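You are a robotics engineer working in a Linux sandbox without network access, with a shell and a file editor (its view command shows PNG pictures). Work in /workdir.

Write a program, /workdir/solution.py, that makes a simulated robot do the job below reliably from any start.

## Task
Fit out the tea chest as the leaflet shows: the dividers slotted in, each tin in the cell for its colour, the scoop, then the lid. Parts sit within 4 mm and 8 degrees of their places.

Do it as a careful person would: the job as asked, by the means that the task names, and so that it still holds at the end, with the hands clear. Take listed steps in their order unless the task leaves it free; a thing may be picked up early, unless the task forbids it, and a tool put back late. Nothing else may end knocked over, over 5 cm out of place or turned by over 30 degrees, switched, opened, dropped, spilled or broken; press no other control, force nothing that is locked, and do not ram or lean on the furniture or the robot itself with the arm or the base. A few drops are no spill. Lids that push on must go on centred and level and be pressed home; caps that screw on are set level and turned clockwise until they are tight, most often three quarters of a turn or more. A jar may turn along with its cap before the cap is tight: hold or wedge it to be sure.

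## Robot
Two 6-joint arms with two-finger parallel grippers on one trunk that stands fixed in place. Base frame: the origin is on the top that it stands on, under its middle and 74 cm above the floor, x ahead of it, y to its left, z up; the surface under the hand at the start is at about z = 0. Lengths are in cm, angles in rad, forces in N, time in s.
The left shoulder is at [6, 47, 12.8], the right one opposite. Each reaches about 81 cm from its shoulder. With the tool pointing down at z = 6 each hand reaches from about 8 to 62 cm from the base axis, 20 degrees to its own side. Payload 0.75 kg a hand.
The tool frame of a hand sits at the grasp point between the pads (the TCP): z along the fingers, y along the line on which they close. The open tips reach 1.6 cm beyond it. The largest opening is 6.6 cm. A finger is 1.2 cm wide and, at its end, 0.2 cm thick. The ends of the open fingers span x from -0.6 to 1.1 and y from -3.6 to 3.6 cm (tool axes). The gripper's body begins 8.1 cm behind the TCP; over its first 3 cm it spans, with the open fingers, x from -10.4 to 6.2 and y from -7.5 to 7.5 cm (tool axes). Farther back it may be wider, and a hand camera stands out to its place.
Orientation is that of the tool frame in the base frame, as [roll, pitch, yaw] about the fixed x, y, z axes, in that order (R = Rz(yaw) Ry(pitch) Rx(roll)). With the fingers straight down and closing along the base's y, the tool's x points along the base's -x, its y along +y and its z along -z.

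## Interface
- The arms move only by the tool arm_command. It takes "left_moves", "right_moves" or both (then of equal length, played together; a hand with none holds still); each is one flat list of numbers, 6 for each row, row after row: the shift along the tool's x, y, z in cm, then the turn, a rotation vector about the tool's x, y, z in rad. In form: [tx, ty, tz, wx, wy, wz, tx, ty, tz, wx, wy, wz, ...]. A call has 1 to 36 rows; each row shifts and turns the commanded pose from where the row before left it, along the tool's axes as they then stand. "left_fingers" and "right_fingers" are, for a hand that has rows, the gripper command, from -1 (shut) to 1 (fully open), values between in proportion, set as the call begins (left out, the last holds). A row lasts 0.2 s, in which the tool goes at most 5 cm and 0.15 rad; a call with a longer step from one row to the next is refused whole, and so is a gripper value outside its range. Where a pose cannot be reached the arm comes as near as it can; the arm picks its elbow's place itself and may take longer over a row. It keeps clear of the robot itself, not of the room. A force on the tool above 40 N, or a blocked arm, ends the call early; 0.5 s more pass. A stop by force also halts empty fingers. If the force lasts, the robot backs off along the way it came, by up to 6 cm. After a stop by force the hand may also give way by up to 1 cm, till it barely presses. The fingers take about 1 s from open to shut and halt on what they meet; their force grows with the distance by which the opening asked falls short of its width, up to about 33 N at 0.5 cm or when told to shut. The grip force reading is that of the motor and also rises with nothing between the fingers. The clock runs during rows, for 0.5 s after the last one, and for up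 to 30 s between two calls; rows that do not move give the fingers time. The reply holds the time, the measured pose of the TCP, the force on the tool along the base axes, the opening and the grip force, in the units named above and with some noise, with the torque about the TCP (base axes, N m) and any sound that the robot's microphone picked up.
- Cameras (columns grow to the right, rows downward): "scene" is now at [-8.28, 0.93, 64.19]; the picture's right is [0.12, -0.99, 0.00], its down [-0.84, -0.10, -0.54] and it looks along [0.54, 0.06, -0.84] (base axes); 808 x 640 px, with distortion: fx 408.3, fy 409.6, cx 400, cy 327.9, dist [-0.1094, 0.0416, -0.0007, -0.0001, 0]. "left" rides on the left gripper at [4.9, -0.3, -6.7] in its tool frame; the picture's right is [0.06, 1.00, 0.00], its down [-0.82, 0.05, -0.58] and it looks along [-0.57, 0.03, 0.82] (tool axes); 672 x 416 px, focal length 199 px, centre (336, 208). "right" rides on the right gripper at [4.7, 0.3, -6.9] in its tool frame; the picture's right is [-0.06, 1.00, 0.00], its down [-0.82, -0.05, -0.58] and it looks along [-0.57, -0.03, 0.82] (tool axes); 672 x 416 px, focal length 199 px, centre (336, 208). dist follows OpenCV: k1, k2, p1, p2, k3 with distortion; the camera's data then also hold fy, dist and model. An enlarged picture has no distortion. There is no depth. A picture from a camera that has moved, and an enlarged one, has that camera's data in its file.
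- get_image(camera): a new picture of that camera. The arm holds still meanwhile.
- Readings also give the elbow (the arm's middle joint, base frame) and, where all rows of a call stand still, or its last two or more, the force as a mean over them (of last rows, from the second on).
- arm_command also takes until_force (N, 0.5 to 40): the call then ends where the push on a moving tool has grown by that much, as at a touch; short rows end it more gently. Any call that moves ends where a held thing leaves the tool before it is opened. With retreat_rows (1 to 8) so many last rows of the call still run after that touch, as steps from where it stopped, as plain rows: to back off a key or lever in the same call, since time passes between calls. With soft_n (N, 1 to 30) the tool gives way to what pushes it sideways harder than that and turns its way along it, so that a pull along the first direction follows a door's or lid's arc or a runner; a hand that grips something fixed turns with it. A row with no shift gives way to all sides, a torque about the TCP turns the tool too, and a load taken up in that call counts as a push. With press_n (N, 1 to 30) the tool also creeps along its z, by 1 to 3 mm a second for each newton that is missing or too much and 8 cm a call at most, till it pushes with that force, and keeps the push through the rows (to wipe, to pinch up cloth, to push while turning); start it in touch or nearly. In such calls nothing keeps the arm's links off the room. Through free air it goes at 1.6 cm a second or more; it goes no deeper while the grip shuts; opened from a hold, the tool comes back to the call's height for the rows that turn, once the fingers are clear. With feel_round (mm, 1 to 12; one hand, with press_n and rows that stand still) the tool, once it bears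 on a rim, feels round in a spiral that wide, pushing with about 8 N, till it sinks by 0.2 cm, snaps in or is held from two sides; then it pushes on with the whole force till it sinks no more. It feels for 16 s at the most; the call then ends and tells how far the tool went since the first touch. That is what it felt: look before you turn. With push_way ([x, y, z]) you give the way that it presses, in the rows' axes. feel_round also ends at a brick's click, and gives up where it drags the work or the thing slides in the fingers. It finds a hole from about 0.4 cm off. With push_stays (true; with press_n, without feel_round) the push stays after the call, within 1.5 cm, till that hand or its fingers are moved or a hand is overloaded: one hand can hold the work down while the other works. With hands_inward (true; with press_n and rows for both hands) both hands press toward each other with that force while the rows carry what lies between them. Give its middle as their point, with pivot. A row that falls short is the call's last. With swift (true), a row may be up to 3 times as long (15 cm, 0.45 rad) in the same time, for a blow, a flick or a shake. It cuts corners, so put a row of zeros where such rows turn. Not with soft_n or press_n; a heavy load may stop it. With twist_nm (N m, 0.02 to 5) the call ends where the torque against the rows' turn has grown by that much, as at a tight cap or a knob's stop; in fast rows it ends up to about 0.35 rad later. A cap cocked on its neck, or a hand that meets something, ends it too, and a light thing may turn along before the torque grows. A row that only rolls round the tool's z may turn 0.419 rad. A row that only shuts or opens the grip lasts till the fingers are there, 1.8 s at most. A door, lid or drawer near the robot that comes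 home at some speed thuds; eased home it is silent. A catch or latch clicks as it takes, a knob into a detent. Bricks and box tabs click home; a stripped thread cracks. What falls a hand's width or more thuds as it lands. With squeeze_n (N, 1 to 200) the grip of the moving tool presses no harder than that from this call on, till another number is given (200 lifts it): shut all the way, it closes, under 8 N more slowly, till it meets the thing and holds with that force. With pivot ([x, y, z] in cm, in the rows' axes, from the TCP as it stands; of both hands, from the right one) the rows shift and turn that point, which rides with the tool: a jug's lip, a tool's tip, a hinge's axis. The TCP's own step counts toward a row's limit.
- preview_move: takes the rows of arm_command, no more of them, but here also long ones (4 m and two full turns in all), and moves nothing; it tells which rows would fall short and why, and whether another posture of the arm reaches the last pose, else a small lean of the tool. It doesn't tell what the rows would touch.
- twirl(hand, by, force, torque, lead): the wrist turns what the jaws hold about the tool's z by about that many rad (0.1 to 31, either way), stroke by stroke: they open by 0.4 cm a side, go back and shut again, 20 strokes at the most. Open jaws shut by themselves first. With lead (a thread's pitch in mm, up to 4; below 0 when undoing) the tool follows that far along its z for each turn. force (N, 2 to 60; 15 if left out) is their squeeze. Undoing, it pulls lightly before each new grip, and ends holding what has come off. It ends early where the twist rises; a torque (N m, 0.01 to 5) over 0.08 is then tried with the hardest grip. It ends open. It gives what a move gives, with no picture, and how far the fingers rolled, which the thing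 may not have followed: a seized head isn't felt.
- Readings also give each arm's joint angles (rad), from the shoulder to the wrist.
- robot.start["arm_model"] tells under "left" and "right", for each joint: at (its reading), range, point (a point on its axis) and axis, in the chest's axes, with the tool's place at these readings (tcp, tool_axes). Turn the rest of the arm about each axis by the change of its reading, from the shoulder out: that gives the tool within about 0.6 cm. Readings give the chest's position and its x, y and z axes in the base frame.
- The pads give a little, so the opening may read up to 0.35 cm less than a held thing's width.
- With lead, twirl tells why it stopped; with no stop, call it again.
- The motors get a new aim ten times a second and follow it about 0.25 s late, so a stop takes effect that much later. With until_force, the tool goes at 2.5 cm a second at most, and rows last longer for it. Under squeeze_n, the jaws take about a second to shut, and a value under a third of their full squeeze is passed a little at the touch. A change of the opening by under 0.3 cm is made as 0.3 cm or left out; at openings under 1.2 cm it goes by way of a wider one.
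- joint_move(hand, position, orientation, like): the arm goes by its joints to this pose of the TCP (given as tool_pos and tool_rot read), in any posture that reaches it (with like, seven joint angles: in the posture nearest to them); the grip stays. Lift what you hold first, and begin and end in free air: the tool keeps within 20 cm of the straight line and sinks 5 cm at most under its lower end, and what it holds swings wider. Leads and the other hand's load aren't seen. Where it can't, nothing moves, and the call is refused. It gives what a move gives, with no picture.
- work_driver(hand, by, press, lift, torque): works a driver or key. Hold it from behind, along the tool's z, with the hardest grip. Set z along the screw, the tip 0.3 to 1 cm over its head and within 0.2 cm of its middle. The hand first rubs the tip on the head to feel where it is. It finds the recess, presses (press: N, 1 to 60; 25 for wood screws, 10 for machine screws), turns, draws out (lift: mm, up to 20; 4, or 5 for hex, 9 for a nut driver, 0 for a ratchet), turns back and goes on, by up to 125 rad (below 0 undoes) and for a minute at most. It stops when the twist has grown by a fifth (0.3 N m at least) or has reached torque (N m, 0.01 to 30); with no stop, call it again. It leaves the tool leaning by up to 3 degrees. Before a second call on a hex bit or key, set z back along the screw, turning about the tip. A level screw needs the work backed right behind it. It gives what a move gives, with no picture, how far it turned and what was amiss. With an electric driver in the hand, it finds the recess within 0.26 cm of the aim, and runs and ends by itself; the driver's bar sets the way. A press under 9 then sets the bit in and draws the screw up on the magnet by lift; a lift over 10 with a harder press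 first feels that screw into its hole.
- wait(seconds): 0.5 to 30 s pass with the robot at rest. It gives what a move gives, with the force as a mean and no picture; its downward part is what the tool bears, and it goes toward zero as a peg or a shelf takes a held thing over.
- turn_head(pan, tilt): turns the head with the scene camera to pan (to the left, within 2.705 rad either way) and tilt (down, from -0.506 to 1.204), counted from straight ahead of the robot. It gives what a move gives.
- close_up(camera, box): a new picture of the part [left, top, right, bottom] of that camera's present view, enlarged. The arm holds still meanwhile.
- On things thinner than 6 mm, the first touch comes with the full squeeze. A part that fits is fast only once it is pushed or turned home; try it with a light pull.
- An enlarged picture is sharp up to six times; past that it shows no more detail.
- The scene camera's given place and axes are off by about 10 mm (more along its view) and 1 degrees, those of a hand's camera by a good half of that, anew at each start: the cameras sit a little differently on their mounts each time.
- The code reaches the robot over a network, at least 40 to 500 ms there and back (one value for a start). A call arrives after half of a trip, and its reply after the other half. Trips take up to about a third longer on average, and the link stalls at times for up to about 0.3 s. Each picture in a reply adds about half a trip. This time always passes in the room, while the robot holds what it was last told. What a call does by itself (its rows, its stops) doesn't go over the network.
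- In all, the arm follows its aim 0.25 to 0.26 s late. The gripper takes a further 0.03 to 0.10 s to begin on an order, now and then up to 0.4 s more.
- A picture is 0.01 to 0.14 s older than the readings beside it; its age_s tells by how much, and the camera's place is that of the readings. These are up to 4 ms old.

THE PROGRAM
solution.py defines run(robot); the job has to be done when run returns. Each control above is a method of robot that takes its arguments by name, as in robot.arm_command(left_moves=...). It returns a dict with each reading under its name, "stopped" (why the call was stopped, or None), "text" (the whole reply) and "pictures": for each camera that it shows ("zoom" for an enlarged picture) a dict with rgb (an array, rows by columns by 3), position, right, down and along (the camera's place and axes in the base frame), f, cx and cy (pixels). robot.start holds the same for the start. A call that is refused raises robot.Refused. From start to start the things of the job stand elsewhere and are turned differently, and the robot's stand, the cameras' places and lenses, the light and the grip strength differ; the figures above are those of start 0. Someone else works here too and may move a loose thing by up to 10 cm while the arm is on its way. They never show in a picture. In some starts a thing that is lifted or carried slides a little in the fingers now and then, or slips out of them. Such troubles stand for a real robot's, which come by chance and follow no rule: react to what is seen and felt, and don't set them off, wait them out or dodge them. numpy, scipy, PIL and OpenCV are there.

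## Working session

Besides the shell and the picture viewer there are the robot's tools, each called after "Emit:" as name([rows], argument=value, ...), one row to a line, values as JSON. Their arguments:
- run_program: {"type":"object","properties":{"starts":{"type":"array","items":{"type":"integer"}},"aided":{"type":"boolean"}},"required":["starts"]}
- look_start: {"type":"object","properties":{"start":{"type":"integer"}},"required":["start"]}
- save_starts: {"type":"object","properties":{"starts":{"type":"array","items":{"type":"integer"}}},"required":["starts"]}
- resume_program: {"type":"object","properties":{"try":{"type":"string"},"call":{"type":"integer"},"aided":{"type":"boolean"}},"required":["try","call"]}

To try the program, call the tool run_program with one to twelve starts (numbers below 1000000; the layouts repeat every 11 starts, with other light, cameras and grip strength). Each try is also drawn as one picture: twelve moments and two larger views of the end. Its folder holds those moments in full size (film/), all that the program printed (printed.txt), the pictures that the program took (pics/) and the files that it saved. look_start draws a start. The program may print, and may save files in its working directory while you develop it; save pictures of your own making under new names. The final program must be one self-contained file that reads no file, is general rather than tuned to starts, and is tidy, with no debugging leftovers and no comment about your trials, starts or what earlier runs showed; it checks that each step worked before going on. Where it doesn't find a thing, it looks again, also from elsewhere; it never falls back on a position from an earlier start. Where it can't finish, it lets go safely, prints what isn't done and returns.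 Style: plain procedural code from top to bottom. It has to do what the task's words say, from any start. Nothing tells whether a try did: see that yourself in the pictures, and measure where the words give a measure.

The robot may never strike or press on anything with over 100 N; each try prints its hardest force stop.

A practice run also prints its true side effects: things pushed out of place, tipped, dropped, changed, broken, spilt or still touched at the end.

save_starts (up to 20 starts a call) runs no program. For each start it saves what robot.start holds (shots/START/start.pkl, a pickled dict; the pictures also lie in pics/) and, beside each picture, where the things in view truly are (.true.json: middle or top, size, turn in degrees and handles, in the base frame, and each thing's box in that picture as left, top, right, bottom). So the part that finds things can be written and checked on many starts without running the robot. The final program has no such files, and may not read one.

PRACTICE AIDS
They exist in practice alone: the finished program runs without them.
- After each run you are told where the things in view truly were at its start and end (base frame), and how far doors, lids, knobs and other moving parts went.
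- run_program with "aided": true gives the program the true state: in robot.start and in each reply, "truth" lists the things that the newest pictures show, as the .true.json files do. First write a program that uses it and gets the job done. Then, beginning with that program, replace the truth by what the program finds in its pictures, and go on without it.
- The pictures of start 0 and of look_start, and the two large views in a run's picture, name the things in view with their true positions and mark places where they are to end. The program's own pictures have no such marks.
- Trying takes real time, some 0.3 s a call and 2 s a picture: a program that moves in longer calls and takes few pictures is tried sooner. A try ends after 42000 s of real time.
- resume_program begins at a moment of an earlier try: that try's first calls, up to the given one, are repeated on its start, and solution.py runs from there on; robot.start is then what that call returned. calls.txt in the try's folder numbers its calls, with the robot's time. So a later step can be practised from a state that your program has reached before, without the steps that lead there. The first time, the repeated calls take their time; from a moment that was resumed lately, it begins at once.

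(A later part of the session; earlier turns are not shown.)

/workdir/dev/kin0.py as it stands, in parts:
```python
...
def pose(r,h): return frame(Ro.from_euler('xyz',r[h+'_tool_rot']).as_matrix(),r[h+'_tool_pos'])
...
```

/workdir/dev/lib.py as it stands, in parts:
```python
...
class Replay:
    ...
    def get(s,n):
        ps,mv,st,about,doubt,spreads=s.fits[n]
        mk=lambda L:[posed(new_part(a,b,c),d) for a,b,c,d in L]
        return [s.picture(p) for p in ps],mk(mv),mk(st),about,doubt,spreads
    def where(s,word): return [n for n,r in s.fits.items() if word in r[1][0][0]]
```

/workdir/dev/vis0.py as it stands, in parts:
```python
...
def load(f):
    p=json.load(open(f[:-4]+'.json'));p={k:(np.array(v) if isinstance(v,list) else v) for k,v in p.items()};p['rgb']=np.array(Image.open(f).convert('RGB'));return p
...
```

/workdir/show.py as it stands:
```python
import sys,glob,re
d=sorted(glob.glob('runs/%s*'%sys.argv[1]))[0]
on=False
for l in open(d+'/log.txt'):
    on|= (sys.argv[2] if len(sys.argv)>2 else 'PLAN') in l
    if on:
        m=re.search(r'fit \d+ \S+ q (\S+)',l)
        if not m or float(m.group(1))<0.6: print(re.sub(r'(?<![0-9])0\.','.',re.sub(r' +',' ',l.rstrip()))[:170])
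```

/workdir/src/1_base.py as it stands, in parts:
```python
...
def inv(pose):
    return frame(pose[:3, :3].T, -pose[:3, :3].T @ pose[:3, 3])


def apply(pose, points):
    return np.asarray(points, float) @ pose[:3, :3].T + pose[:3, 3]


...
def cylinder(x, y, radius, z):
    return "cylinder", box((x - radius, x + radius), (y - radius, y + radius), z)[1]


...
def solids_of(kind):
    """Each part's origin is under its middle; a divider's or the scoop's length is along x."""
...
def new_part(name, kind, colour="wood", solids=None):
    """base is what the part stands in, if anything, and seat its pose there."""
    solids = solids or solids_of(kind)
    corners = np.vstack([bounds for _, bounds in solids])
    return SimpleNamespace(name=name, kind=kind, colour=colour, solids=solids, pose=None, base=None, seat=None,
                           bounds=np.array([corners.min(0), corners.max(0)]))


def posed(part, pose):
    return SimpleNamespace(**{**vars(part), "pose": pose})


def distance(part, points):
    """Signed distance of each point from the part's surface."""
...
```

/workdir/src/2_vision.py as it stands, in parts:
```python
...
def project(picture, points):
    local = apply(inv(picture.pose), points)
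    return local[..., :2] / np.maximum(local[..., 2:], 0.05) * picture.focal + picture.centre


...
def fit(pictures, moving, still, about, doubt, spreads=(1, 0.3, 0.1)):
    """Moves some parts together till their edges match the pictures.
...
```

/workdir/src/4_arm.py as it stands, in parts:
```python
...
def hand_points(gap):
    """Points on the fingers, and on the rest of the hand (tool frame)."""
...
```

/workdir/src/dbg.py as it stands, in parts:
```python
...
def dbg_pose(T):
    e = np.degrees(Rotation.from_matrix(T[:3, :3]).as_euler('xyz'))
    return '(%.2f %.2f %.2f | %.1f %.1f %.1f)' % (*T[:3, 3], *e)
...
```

Emit:
resume_program(try="017_start2", call=265, aided=true)

```text
start 2: the program ran to its end; ended at 1124 s after 565 calls; force stops 0; side effects: tc scoop is still touched; tc short3 is still touched; picture: runs/018_start2/film.png
truly, at the start (base frame, cm): short divider middle [43.9, -23.0, 2.9], turned 2.0 degrees; short divider middle [44.1, -27.4, 2.9], turned 2.0 degrees; short divider middle [44.3, -31.8, 2.9], turned 2.0 degrees; short divider middle [44.4, -36.2, 2.9], turned 2.0 degrees; long divider middle [40.7, 3.4, 2.9], turned -91.0 degrees; black tea tin middle [29.8, 28.9, 3.1], turned 162.0 degrees; green tea tin middle [9.2, 24.1, 3.1], turned 23.0 degrees; red tea tin middle [56.7, 31.1, 3.1], turned 34.0 degrees; yellow tea tin middle [30.0, 20.2, 3.1], turned -144.0 degrees; blue tea tin middle [16.3, 3.0, 3.1], turned -38.0 degrees; white tea tin middle [16.2, 14.8, 3.1], turned -43.0 degrees; purple tea tin middle [42.4, 27.9, 3.1], turned -16.0 degrees; orange tea tin middle [53.5, 41.2, 3.1], turned -69.0 degrees; tea scoop middle [43.9, -13.9, 1.0], turned -83.0 degrees; chest lid middle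 [24.1, -37.7, 2.7], turned 120.0 degrees; tea chest middle [30.5, 0.0, 3.0], turned -90.0 degrees
truly, at the end (base frame, cm): short divider middle [30.5, 7.8, 2.7], turned 0.0 degrees; short divider middle [30.5, 2.7, 2.7], turned 0.0 degrees; short divider middle [30.6, -2.5, 2.7], turned 0.0 degrees; short divider middle [30.6, -7.7, 2.7], turned 0.0 degrees; long divider middle [30.6, 2.2, 2.7], turned -90.0 degrees; black tea tin middle [33.2, 10.4, 4.1], turned 75.0 degrees; green tea tin middle [33.1, 5.4, 4.1], turned -10.0 degrees; red tea tin middle [33.1, 0.1, 4.1], turned 101.0 degrees; yellow tea tin middle [33.3, -5.3, 4.1], turned -129.0 degrees; blue tea tin middle [27.7, 10.3, 4.1], turned -69.0 degrees; white tea tin middle [28.0, 5.1, 4.1], turned -57.0 degrees; purple tea tin middle [28.0, 0.1, 4.1], turned -124.0 degrees; orange tea tin middle [28.1, -4.9, 4.1], turned -85.0 degrees; tea scoop middle [30.8, -10.3, 2.3], turned -88.0 degrees; chest lid middle [24.1, -37.7, 2.7], turned 120.0 degrees; tea chest middle [30.5, 0.1, 3.0], turned -90.0 degrees
the scoop is not in the fingers as it should be
```

```bash
cd /workdir && python3 show.py 018 | grep -v "read error\|down error" | cut -c1-125 | sed -n '1,200p' | awk 'NR<=14 || /PLAN|PLACED|stage .8|fit/ || NR>95'
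```

```text
 0 PLAN yellow tin left cost .70 hold (-.45 .26 5.81 | 180.0 18.9 150.0) to (2.60 -5.20 .80 | .0 .0 15.0) .8s
 393 pick error [.04 .14 .15] [.14 .35 .12]
 395 pick error [-.02 -.06 -.01] [ .03 -.2 . ]
 398 gap 4.36 force 33.0 grip (1.37 -.03 5.60 | -170.3 -16.2 148.8)
 403 fit 8 yellow_tin q .57 n 185 [ .05 -.03 .04] [-1.05 -.01 .81]
 409 seen error [-.03 .13 2.44 .03 .13 2.44] grip (1.51 .12 5.57 | -169.2 -16.3 149.2)
 427 fit 16 yellow_tin q .57 n 181 [-.09 -. .06] [ .37 -1.09 -.27]
 427 seen error [ .04 -.03 -.09 -. . -.1 ] grip (1.34 .08 5.66 | -170.2 -15.6 149.1)
 431 stage 3.6 felt [ .17 .01 -. .14 .05 -. ] seen [ .31 -.02 -.17 .29 .02 -.17] force [.4, -1.1, 1.1]
 438 stage .8 felt [ .23 -.11 -.03 .2 -.06 -.03] seen [ .47 -.13 -.12 .39 -.09 -.12] force [.1, -2.2, 1.2]
 444 fit 28 yellow_tin q .55 n 177 [ .12 -.06 -.05] [-.22 .59 -. ]
 444 PLACED yellow tin q .55 [ .13 -.03 -.05 .16 -.01 -.05]
 444 PLAN red tin left cost 1.53 hold (-.00 .00 5.90 | 180.0 .0 165.0) to (2.60 .00 .80 | .0 .0 60.0) 2.3s
 459 fit 30 red_tin q .45 n 67 [-.18 .09 -.08] [-.01 -. . ]
 461 fit 31 red_tin q .56 n 70 [-.03 -.17 -.12] [.01 .01 . ]
 463 fit 32 red_tin q .57 n 69 [ .01 -.03 -.1 ] [. .01 . ]
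 473 fit 36 red_tin q .53 n 227 [-.45 .08 .54] [ .35 -.97 -.02]
 473 fit 37 red_tin q .55 n 225 [-.48 .13 .53] [ 1.14 -.66 -.02]
 479 fit 41 red_tin q .54 n 228 [-.04 -.02 .09] [.01 .34 .07]
 479 fit 42 red_tin q .56 n 223 [-.03 -.03 .07] [-.25 .19 .08]
 494 fit 46 red_tin q .49 n 200 [ .04 .02 -.04] [-.83 -.09 -.09]
 494 fit 47 red_tin q .57 n 192 [-.14 -.04 .11] [-1.54 1.69 .12]
 517 fit 55 red_tin q .48 n 204 [-.06 .03 .07] [-.6 1.19 -.05]
 517 fit 56 red_tin q .52 n 199 [-.09 .02 .1 ] [-1.15 1.27 -.01]
 523 fit 60 red_tin q .58 n 171 [-.18 .03 .07] [-1.02 4.19 .01]
 530 stage .8 felt [-.27 .26 .07 -. .37 .05] seen [-.26 .35 .08 .01 .43 .06] force [-1.0, 1.3, 1.2]
 537 PLACED red tin q .72 [-.05 .21 .03 -.08 .2 .03]
 537 PLAN green tin left cost 1.26 hold (.00 .00 5.90 | 180.0 .0 75.0) to (2.60 5.20 .80 | .0 .0 -30.0) 2.1s
 563 fit 74 green_tin q .58 n 177 [-.01 .1 -.45] [ .35 -.36 -.02]
 626 stage .8 felt [-.05 .11 .08 -.02 .2 .08] seen [-.17 -.04 -.04 -.08 .09 -.05] force [.2, -.5, 1.0]
 633 PLACED green tin q .68 [ .03 .11 .1 -.07 .09 .09]
 633 PLAN black tin left cost 1.30 hold (-.00 .00 5.90 | 180.0 .0 135.0) to (2.60 10.42 .80 | .0 .0 -90.0) 1.8s
 658 fit 112 black_tin q .57 n 170 [ .2 -.03 -.16] [-.87 -2.6 -.05]
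 690 stage .8 felt [-.07 -.03 .06 .09 .08 .06] seen [-.1 -.15 -.06 .07 -.04 -.06] force [-.2, -.8, 3.2]
 698 PLACED black tin q .65 [ .1 . -.04 .11 .01 -.04]
 698 PLAN orange tin left cost .43 hold (-.27 .00 5.88 | 180.0 9.7 180.0) to (-2.60 -5.20 .80 | .0 .0 -15.0) .7s
 711 fit 133 orange_tin q .36 n 72 [ .38 -.12 -.04] [-.01 -. . ]
 713 fit 134 orange_tin q .41 n 92 [ .01 -.06 -.07] [ . -.03 . ]
 724 fit 138 orange_tin q .56 n 175 [.07 .07 .56] [ .67 -1.37 -.26]
 740 fit 146 orange_tin q .58 n 178 [ .1 -.01 -.09] [ .05 -1.39 -.02]
 747 fit 150 orange_tin q .53 n 198 [-.03 .01 .02] [ .38 .25 -.1 ]
 747 fit 151 orange_tin q .53 n 203 [-.04 .02 .02] [ .73 .46 -.2 ]
 752 fit 155 orange_tin q .58 n 122 [-.15 -.01 .08] [-.3 1.12 .11]
 758 stage .8 felt [ .18 -.15 .01 .24 -.16 .01] seen [ .16 -.03 .12 .2 -.04 .12] force [.8, -1.5, 1.6]
 765 PLACED orange tin q .63 [ .11 -.05 .03 .08 -.03 .03]
 765 PLAN purple tin left cost 1.23 hold (-.00 .00 5.90 | 180.0 .0 150.0) to (-2.60 .00 .80 | .0 .0 -105.0) 2.5s
 779 fit 165 purple_tin q .55 n 69 [-.06 -.03 -.12] [.01 . . ]
 781 fit 166 purple_tin q .56 n 68 [-.02 .03 -.14] [. .01 . ]
 816 fit 182 purple_tin q .59 n 141 [-.01 .02 . ] [-.02 .11 -.02]
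 823 stage .8 felt [ .1 -.06 .09 .09 -.03 .09] seen [.37 .12 .18 .23 .03 .17] force [-.3, 2.1, 2.7]
 830 PLACED purple tin q .64 [ .08 -.02 .13 .04 -.05 .13]
 830 PLAN white tin left cost 1.27 hold (.00 .00 5.90 | 180.0 .0 60.0) to (-2.60 5.20 .80 | .0 .0 -15.0) 2.4s
 882 stage .8 felt [-. -.07 .25 .02 -.04 .25] seen [ .26 .05 .23 .12 -.06 .23] force [1.5, -.7, 8.0]
 887 stage .8 felt [ .41 .06 .21 .26 -.04 .2 ] seen [ .35 -. .19 .23 -.06 .18] force [1.6, .6, 13.9]
 894 PLACED white tin q .77 [ .07 -.11 .15 .1 -.12 .15]
 894 PLAN blue tin left cost 1.72 hold (.00 .00 5.90 | 180.0 .0 75.0) to (-2.60 10.42 .80 | .0 .0 -30.0) 1.8s
 905 pick error [ .16 .03 -.04] [-. .16 -.19]
 907 pick error [.01 .09 . ] [.25 .08 .2 ]
 910 gap 4.32 force 32.3 grip (-.25 -.21 5.75 | 179.7 -.3 74.9)
 920 seen error [.1 .18 2.48 .1 .15 2.48] grip (-.28 .00 5.79 | -178.3 .2 74.9)
 931 seen error [ .02 -.01 -.06 .03 -.03 -.06] grip (-.27 -.03 5.77 | -178.2 -.2 74.8)
 936 fit 243 blue_tin q .58 n 133 [-.04 -.01 .03] [ .52 -.67 -.01]
 936 stage 3.6 felt [-.09 -.01 -.02 -.07 -.03 -.02] seen [-.17 -.03 -.09 -.11 -.07 -.09] force [.1, .0, .9]
 942 stage .8 felt [-.24 -.07 -.04 -.17 -.1 -.04] seen [-.62 -.35 -.41 -.48 -.29 -.41] force [.3, -.4, .7]
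 950 PLACED blue tin q .61 [ .01 -.14 .06 -.1 -.16 .06]
 950 PLAN scoop right cost 3.26 hold (-2.10 .00 2.00 | 180.0 .0 180.0) to (.00 -10.42 .80 | .0 .0 .0) .2s
 965 fit 253 scoop q .57 n 92 [ .3 -.09 -.06] [-. .01 -.26]
 970 fit 254 scoop q .50 n 90 [-.22 -.01 -.04] [-. . .17]
 970 pick error [-.23 -.03 .12] [-.04 .03 .15]
 972 fit 255 scoop q .51 n 104 [-.08 .05 .02] [ . -. .4]
 972 pick error [-.1 -.06 .08] [.11 .01 .47]
 974 gap 1.29 force 32.9 grip (-2.01 .09 1.92 | -179.8 .2 -179.8)
 979 fit 259 scoop q .54 n 151 [.16 .04 .07] [-.6 .69 2.2 ]
 985 fit 264 scoop q .47 n 154 [-.02 -.14 -.2 ] [-.52 1.07 .55]
 985 fit 265 scoop q .50 n 157 [-.04 -.18 -.19] [-1.25 1.67 1.74]
 985 seen error [ .08 -.12 2.44 .19 -.42 2.24] grip (-2.04 -.21 1.91 | -173.7 -4.1 -175.3)
 992 seen error [ .12 .05 .11 -.01 .36 -.04] grip (-2.12 -.05 2.01 | -173.7 -4.4 -177.4)
 999 seen error [-.02 . .03 -.06 .11 -. ] grip (-2.12 .00 2.01 | -173.7 -4.4 -178.1)
 1004 fit 277 scoop q .54 n 83 [-.04 -.05 .11] [-.21 -.14 -.47]
 1004 fit 278 scoop q .53 n 111 [-.04 -.73 .15] [-1.61 -.5 -8.39]
 1004 stage 3.6 felt [ .22 -.01 -.12 .19 .07 -.08] seen [ .26 -.11 -.21 .2 .03 -.12] force [.1, -.2, 1.9]
 1011 stage .8 felt [ .31 -.12 .26 .24 .06 .39] seen [ .31 .05 .26 .34 -.02 .24] force [-.7, -1.1, 8.0]
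 1016 stage .8 felt [ .34 .04 .23 .36 -.01 .23] seen [ .27 .06 .34 .3 -.02 .26] force [-1.7, -4.9, 13.5]
 1021 stage .8 felt [ .29 .06 .3 .32 -.01 .23] seen [.21 .08 .38 .15 .24 .24] force [-3.9, -7.9, 20.9]
 1029 fit 294 scoop q .57 n 128 [-.04 -.12 -.03] [-.53 -.1 .57]
 1036 fit 298 scoop q .56 n 151 [ .04 -.11 -.06] [ .03 -.16 .25]
 1036 seen error [-.06 -.07 2.48 -.04 -.14 2.52] grip (-2.07 -.09 2.07 | -173.6 -6.0 -177.8)
 1043 seen error [ .1 -.03 -.03 .07 .05 -.11] grip (-2.10 -.01 2.12 | -173.6 -6.4 -178.3)
 1050 fit 306 scoop q .57 n 117 [ .06 .01 -.12] [-.04 .64 .66]
 1050 seen error [-.11 .12 .08 -.07 . .03] grip (-2.02 -.02 2.02 | -173.6 -7.0 -177.6)
 1055 fit 310 scoop q .57 n 82 [.03 .07 .16] [ .26 -.88 1.58]
 1055 stage 3.6 felt [-.08 .02 -.02 -.02 -.14 -.12] seen [-.19 .15 -.24 -.04 -.26 -.17] force [.1, .5, 1.1]
 1062 stage .8 felt [-.04 .11 .31 .1 -.3 .39] seen [ .05 -. .29 .14 -.26 .56] force [-1.0, -2.2, 10.2]
 1067 stage .8 felt [ .08 .04 .22 .16 -.2 .53] seen [ .08 .02 .23 .16 -.2 .44] force [-1.7, -3.1, 15.7]
 1072 stage .8 felt [ .08 .05 .2 .15 -.15 .45] seen [ .07 -.04 .15 .14 -.23 .44] force [-3.8, -6.9, 20.9]
 1087 fit 330 scoop q .53 n 147 [ .04 -.02 -.14] [.21 .3 .43]
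 1087 fit 331 scoop q .52 n 146 [ .04 -.03 -.14] [.41 .4 .54]
 1087 seen error [-.09 -.02 2.61 -.04 -.15 2.5 ] grip (-2.04 -.04 2.10 | -173.6 -7.3 -178.0)
 1094 seen error [ .05 -.02 -.1 .05 -. -.16] grip (-2.10 -.02 2.17 | -173.5 -7.5 -178.2)
 1099 fit 339 scoop q .54 n 83 [ .04 .18 -.3 ] [ .22 2.22 -.23]
 1099 stage 3.6 felt [ .23 -.12 -.11 .24 -.13 -.09] seen [ .02 .21 .42 .06 .07 -.05] force [.0, .3, 1.4]
 1104 stage 3.6 felt [ .05 .2 .18 .08 .09 -.28] seen [-.05 .23 .31 . .06 -.16] force [1.5, 1.4, 1.5]
 1109 stage 3.6 felt [-.04 .22 .09 .01 .07 -.38] seen [-.17 .22 -.06 -.14 .14 -.29] force [.5, .5, 1.3]
 1116 stage .8 felt [-.18 .17 .74 -.15 .1 .56] seen [-.22 .06 .79 -.2 .01 .8 ] force [-2.9, -5.1, 15.0]
```

```bash
cd /workdir && python3 - <<'E'
import sys; sys.path.insert(0,'dev')
from lib import *
R=Replay('018')
n=[k for k in R.where('scoop')]
print(n)
P,mv,st,about,doubt,sp=R.get(290); print([p.file for p in P])
P2=R.get(259)[0]
S=R.get(254)[0]
def z(p,c,r,k):
    q=project(p,c); x,y=int(q[0]),int(q[1]); im=np.pad(p.rgb,((300,300),(300,300),(0,0)))
    return cv2.resize(np.clip(im[y-r+300:y+r+300,x-r+300:x+r+300]*1.4,0,255).astype(np.uint8),(k,k),interpolation=cv2.INTER_CUBIC)
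c=mv[0].pose[:3,3]+[0,0,3]
c2=R.get(259)[1][0].pose[:3,3]+[0,0,1]
row1=[z(p,c,r,450) for p,r in zip(P,(200,130,200))]
row2=[z(S[0],R.get(254)[1][0].pose[:3,3],110,450)]+[z(p,c2,r,450) for p,r in zip(P2[1:],(110,170))]
while len(row1)<3: row1.append(0*row1[0])
while len(row2)<3: row2.append(0*row1[0])
cv2.imwrite('/tmp/m.png',np.vstack([np.hstack(row1),np.hstack(row2)])[...,::-1])
E
```

```text
[253, 254, 255, 259, 260, 264, 265, 269, 273, 277, 278, 282, 286, 290, 294, 298, 302, 306, 310, 314, 318, 322, 326, 330, 331, 335, 339, 340, 344, 348, 352, 356, 357]
['/workdir/runs/018_start2/pics/814_right.png', '/workdir/runs/018_start2/pics/812_zoom.png', '/workdir/runs/018_start2/pics/813_zoom.png']
```

View /tmp/m.png

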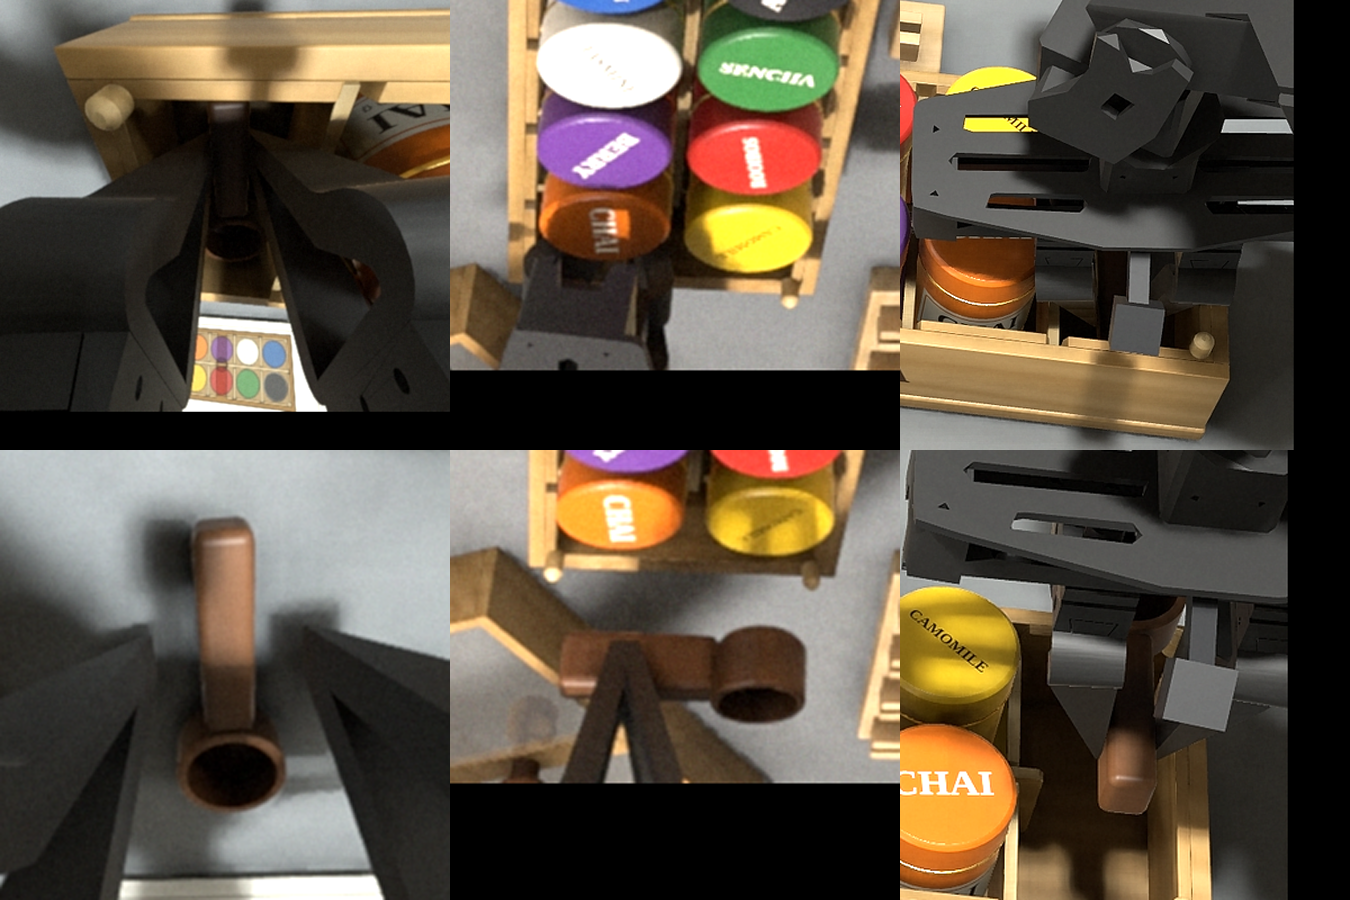

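```bash
cd /workdir && cat > dev/an11.py <<'E'
import sys; sys.path.insert(0,'dev')
from lib import *
R=Replay('018'); w=pickle.load(open(R.d+'/state13.pkl','rb'))[0]; arm=w.arms[1]
for n in (282,290,314,322,356):
    P,mv,st,about,doubt,sp=R.get(n); H=P[0].pose@inv(arm.eye); ch=[p for p in st if p.kind=='chest'][0]
    f,b=hand_points(1.3)
    print(n,dbg_pose(inv(ch.pose)@H),[(p.name,round(distance(p,apply(H,f)).min(),2),round(distance(p,apply(H,b)).min(),2)) for p in st if distance(p,apply(H,np.vstack([f,b]))).min()<0.9])
# tin model: try shapes on all multi-camera fits
import itertools
ns=[n for n in R.where('tin') if len(R.fits[n][0])==3][::5]
D=[R.get(n) for n in ns]; print(len(ns))
def score(solids):
    q=[]
    for P,mv,st,about,doubt,sp in D:
        m=posed(new_part(mv[0].name,'tin',mv[0].colour,solids),mv[0].pose)
        q.append(fit(P,[m],st,about,doubt,(1,0.3))[1])
    return np.mean(q)
for name,s in dict(now=solids_of('tin'),
   one=[cylinder(0,0,2.2,(0,6.15))],
   a=[cylinder(0,0,2.2,(0,6.0))],
   b=[cylinder(0,0,2.15,(0.05,6.1))],
   c=[cylinder(0,0,2.25,(0,6.1))],
   d=[cylinder(0,0,2.2,(0.1,6.1))]).items(): print(name,score(s),flush=True)
E
python3 dev/an11.py
python3 - <<'E'
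import sys; sys.path.insert(0,'/workdir/dev')
from lib import *
R=Replay('018')
def z(p,c,r,k):
    q=project(p,c); x,y=int(q[0]),int(q[1]); im=np.pad(p.rgb,((300,300),(300,300),(0,0)))
    return cv2.resize(np.clip(im[y-r+300:y+r+300,x-r+300:x+r+300]*1.3,0,255).astype(np.uint8),(k,k),interpolation=cv2.INTER_CUBIC)
P,mv=R.get(8)[:2]; c=mv[0].pose[:3,3]+[0,0,3]
cv2.imwrite('/tmp/m.png',np.hstack([z(p,c,r,400) for p,r in zip(P,(110,80,130))])[...,::-1])
E
```

```text
282 (-2.09 -10.31 3.10 | -173.7 5.1 -176.9) [('chest', np.float64(0.44), np.float64(2.94)), ('orange tin', np.float64(0.28), np.float64(1.11)), ('short divider', np.float64(0.64), np.float64(3.96)), ('long divider', np.float64(0.87), np.float64(4.16))]
290 (-2.08 -10.31 3.09 | -173.9 5.2 -176.8) [('chest', np.float64(0.43), np.float64(2.92)), ('orange tin', np.float64(0.29), np.float64(1.11)), ('short divider', np.float64(0.65), np.float64(3.94)), ('long divider', np.float64(0.87), np.float64(4.16))]
314 (-2.21 -10.34 3.13 | -173.1 6.4 -178.0) [('chest', np.float64(0.46), np.float64(2.99)), ('orange tin', np.float64(0.27), np.float64(1.1)), ('short divider', np.float64(0.62), np.float64(3.9))]
322 (-2.20 -10.35 3.10 | -173.5 6.8 -177.9) [('chest', np.float64(0.43), np.float64(2.92)), ('orange tin', np.float64(0.3), np.float64(1.11)), ('short divider', np.float64(0.63), np.float64(3.87))]
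356 (-2.15 -10.53 3.06 | -173.9 7.9 -177.4) [('chest', np.float64(0.4), np.float64(2.75)), ('orange tin', np.float64(0.52), np.float64(1.18)), ('short divider', np.float64(0.82), np.float64(3.74))]
13
now 0.6130124065540342
one 0.6259162211876123
a 0.6426598828512315
b 0.610791273139056
c 0.5952596378151552
d 0.6441733044220542
```

View /tmp/m.png

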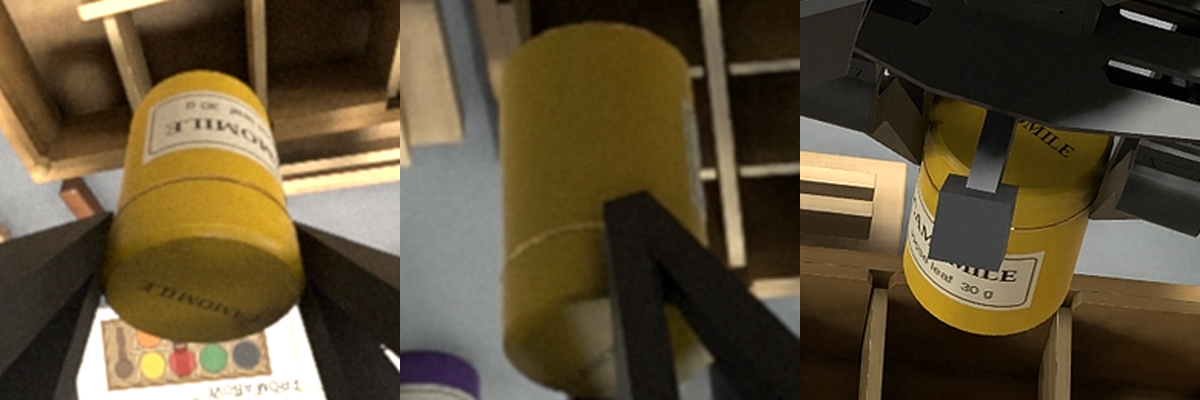

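```bash
cd /workdir && wc -l src/*.py && cat src/1_base.py
```

```text
  189 src/1_base.py
  227 src/2_vision.py
   92 src/3_search.py
  280 src/4_arm.py
  246 src/5_survey.py
   96 src/6_plan.py
  195 src/7_handle.py
   37 src/9_run.py
   37 src/dbg.py
 1399 total
"""Fits out the tea chest: dividers, tins, scoop and lid.

The scene camera finds the parts. Each arm is calibrated against the chest, and every grasp and
insertion is steered by fitting the edges of simple solid models to the pictures.
Lengths are in cm, angles in rad, and poses are 4 x 4 matrices in the base frame.
"""
from types import SimpleNamespace

import cv2
import numpy as np
from scipy.optimize import least_squares
from scipy.spatial.transform import Rotation
#DBGHEAD


class Trouble(Exception):
    """A step did not work out."""


# ---------------------------------------------------------------- geometry

def rot(turn):
    return cv2.Rodrigues(np.array(turn, float))[0]


def turn_of(matrix):
    return cv2.Rodrigues(np.ascontiguousarray(matrix[:3, :3]))[0].ravel()


def frame(axes, origin):
    pose = np.eye(4)
    pose[:3, :3], pose[:3, 3] = axes, origin
    return pose


def at(x=0.0, y=0.0, z=0.0, yaw=0.0):
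    return frame(rot([0, 0, yaw]), [x, y, z])


def on_table(pose):
    return at(*pose[:2, 3], 0, np.arctan2(pose[1, 0], pose[0, 0]))


def inv(pose):
    return frame(pose[:3, :3].T, -pose[:3, :3].T @ pose[:3, 3])


def apply(pose, points):
    return np.asarray(points, float) @ pose[:3, :3].T + pose[:3, 3]


def twist(change):
    """The pose for a shift (first three numbers) and a turn (last three)."""
    return frame(rot(change[3:]), change[:3])


def change_of(pose):
    return np.r_[pose[:3, 3], turn_of(pose)]


def norm(vectors):
    return np.linalg.norm(vectors, axis=-1)


def unit(vectors):
    return vectors / np.maximum(norm(vectors)[..., None], 1e-9)


def grid(*axes):
    return np.stack(np.meshgrid(*axes, indexing="ij"), -1).reshape(-1, len(axes)).astype(float)


def downward(x, y, z, yaw=0.0, lean=0.0):
    """A tool pose with the fingers down, leaning away from the camera's side by lean."""
    return frame(rot([0, 0, yaw]) @ rot([0, np.pi - lean, 0]), [x, y, z])


# ---------------------------------------------------------------- the parts

# Colours are brightness, red less green and blue less green, as logarithms, against the table's.
COLOURS = {
    "table": (0, 0, 0), "wood": (0.1, 0.25, -0.48), "brown": (-0.6, 0.42, -0.27),
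    "black": (-0.9, 0, 0), "green": (-0.3, -0.45, -0.43), "red": (-0.44, 0.92, -0.09),
    "yellow": (0.06, 0.16, -1.07), "blue": (-0.17, -0.32, 0.42), "white": (0.5, 0, 0),
    "purple": (-0.15, 0.3, 0.46), "orange": (-0.1, 0.6, -0.68),
}
# Places in the chest, as on the leaflet: x to its back, y to its left, z up from its underside.
FLOOR, RIM = 0.8, 4.8
GROOVES = (7.8, 2.6, -2.6, -7.8)
CELLS = {
    "yellow": (2.6, -5.2), "red": (2.6, 0), "green": (2.6, 5.2), "black": (2.6, 10.42),
    "orange": (-2.6, -5.2), "purple": (-2.6, 0), "white": (-2.6, 5.2), "blue": (-2.6, 10.42),
}
LONG_SEAT, SCOOP_SEAT = 2.2, -10.42
STAND_SLOTS = (6.6, 2.2, -2.2, -6.6)


def box(x, y, z):
    return "box", np.sort([x, y, z]).T.astype(float)


def cylinder(x, y, radius, z):
    return "cylinder", box((x - radius, x + radius), (y - radius, y + radius), z)[1]


def chest_solids():
    solids = [box((-6.1, 6.1), (-13.9, 13.9), (0, 0.7)), box((-5.42, 5.42), (-13.22, 13.22), (0, FLOOR)),
              box((-5.02, 5.02), (-13.22, -12.82), (FLOOR, RIM))]
    for side in (1, -1):
        solids += [box((-6, 6), (side * 13.22, side * 13.8), (0.7, RIM)),
                   box((side * 5.42, side * 6), (-13.22, 13.22), (0.7, RIM))]
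        solids += [cylinder(side * 5.0, end * 12.78, 0.35, (RIM, 5.75)) for end in (1, -1)]
        for half, z in ((0.25, (FLOOR, RIM - 0.2)), (0.375, (RIM - 0.2, RIM))):
            spans = zip([13.22] + [y - half for y in GROOVES], [y + half for y in GROOVES] + [-13.22])
            solids += [box((side * 5.02, side * 5.42), span, z) for span in spans]
            solids.append(box((side * half, side * 5.02), (12.82, 13.22), z))
    return solids


def solids_of(kind):
    """Each part's origin is under its middle; a divider's or the scoop's length is along x."""
    if kind == "chest":
        return chest_solids()
    if kind == "stand":
        rails = [box((-3.5, 3.5), (y + side * 0.25, y + side * 0.85), (1.2, 2.4))
                 for y in STAND_SLOTS for side in (1, -1)]
        return [box((-4, 4), (-8.5, 8.5), (0, 1.2))] + rails
    if kind == "rest":
        rails = [box((-6, 6), (side * 0.25, side * 0.85), (1.2, 2.4)) for side in (1, -1)]
        return [box((-7, 7), (-2.5, 2.5), (0, 1.2))] + rails
    if kind == "short":
        ears = [box((side * 0.25, side * 5.35), (-0.2, 0.2), (1.7, 3.4)) for side in (1, -1)]
        return [box((-5.35, 5.35), (-0.2, 0.2), (0, 1.7))] + ears
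    if kind == "long":
        notches = [y - LONG_SEAT for y in GROOVES]
        spans = zip([10.95] + [x - 0.24 for x in notches], [x + 0.24 for x in notches] + [-10.95])
        return [box((-10.95, 10.95), (-0.2, 0.2), (1.75, 3.4))] + [box(x, (-0.2, 0.2), (0, 1.75)) for x in spans]
    if kind == "tin":
        return [cylinder(0, 0, 2.2, (0, 4.7)), cylinder(0, 0, 2.24, (4.7, 6.15))]
    if kind == "scoop":
        return [cylinder(2.65, 0, 1.7, (0, 2.0)), box((-4.35, 1.1), (-0.65, 0.65), (0, 1.6))]
    walls = [box((side * 5.4, side * 6), (-13.8, 13.8), (0, 2.85)) for side in (1, -1)]
    ends = [box((-5.4, 5.4), (side * 13.2, side * 13.8), (0, 2.85)) for side in (1, -1)]
    knob = [cylinder(0, 0, 0.6, (2.85, 3.7)), cylinder(0, 0, 1.18, (3.7, 5.2))]
    return walls + ends + [box((-5.4, 5.4), (-1, 1), (2.45, 2.85))] + knob


def new_part(name, kind, colour="wood", solids=None):
    """base is what the part stands in, if anything, and seat its pose there."""
    solids = solids or solids_of(kind)
    corners = np.vstack([bounds for _, bounds in solids])
    return SimpleNamespace(name=name, kind=kind, colour=colour, solids=solids, pose=None, base=None, seat=None,
                           bounds=np.array([corners.min(0), corners.max(0)]))


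def posed(part, pose):
    return SimpleNamespace(**{**vars(part), "pose": pose})


def distance(part, points):
    """Signed distance of each point from the part's surface."""
    local = apply(inv(part.pose), points)
    nearest = np.full(len(local), 1e3)
    for shape, (low, high) in part.solids:
        offset, half = np.abs(local - (low + high) / 2), (high - low) / 2
        if shape == "cylinder":
            offset, half = np.c_[norm(offset[:, :2]), offset[:, 2]], half[1:]
        beyond = offset - half
        nearest = np.minimum(nearest, norm(np.maximum(beyond, 0)) + np.minimum(beyond.max(1), 0))
    return nearest


def corners_of(part, pose):
    return apply(pose, grid(*part.bounds.T))


def finger_points(gap, side, heights):
    """Corners of a wedge-shaped finger's cross-sections at these heights over its tip (tool frame)."""
    return np.array([[front * (0.475 + 0.29 * d), side * (gap / 2 + out), 1.6 - d]
                     for d in heights for front in (1, -1) for out in (0.061 * d, 0.15 + 0.254 * d)])


def finger_hulls(gap):
    """Convex pieces that together cover both fingers (tool frame)."""
    hulls = []
    for side in (1, -1):
        knuckle = grid((-2.4, 2.6), side * (gap / 2 + np.array([0.5, 3.4])), (-4.9, -8.5))
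        hulls += [finger_points(gap, side, (0, 6.5)), np.vstack([finger_points(gap, side, (4.2,)), knuckle])]
    return hulls
```

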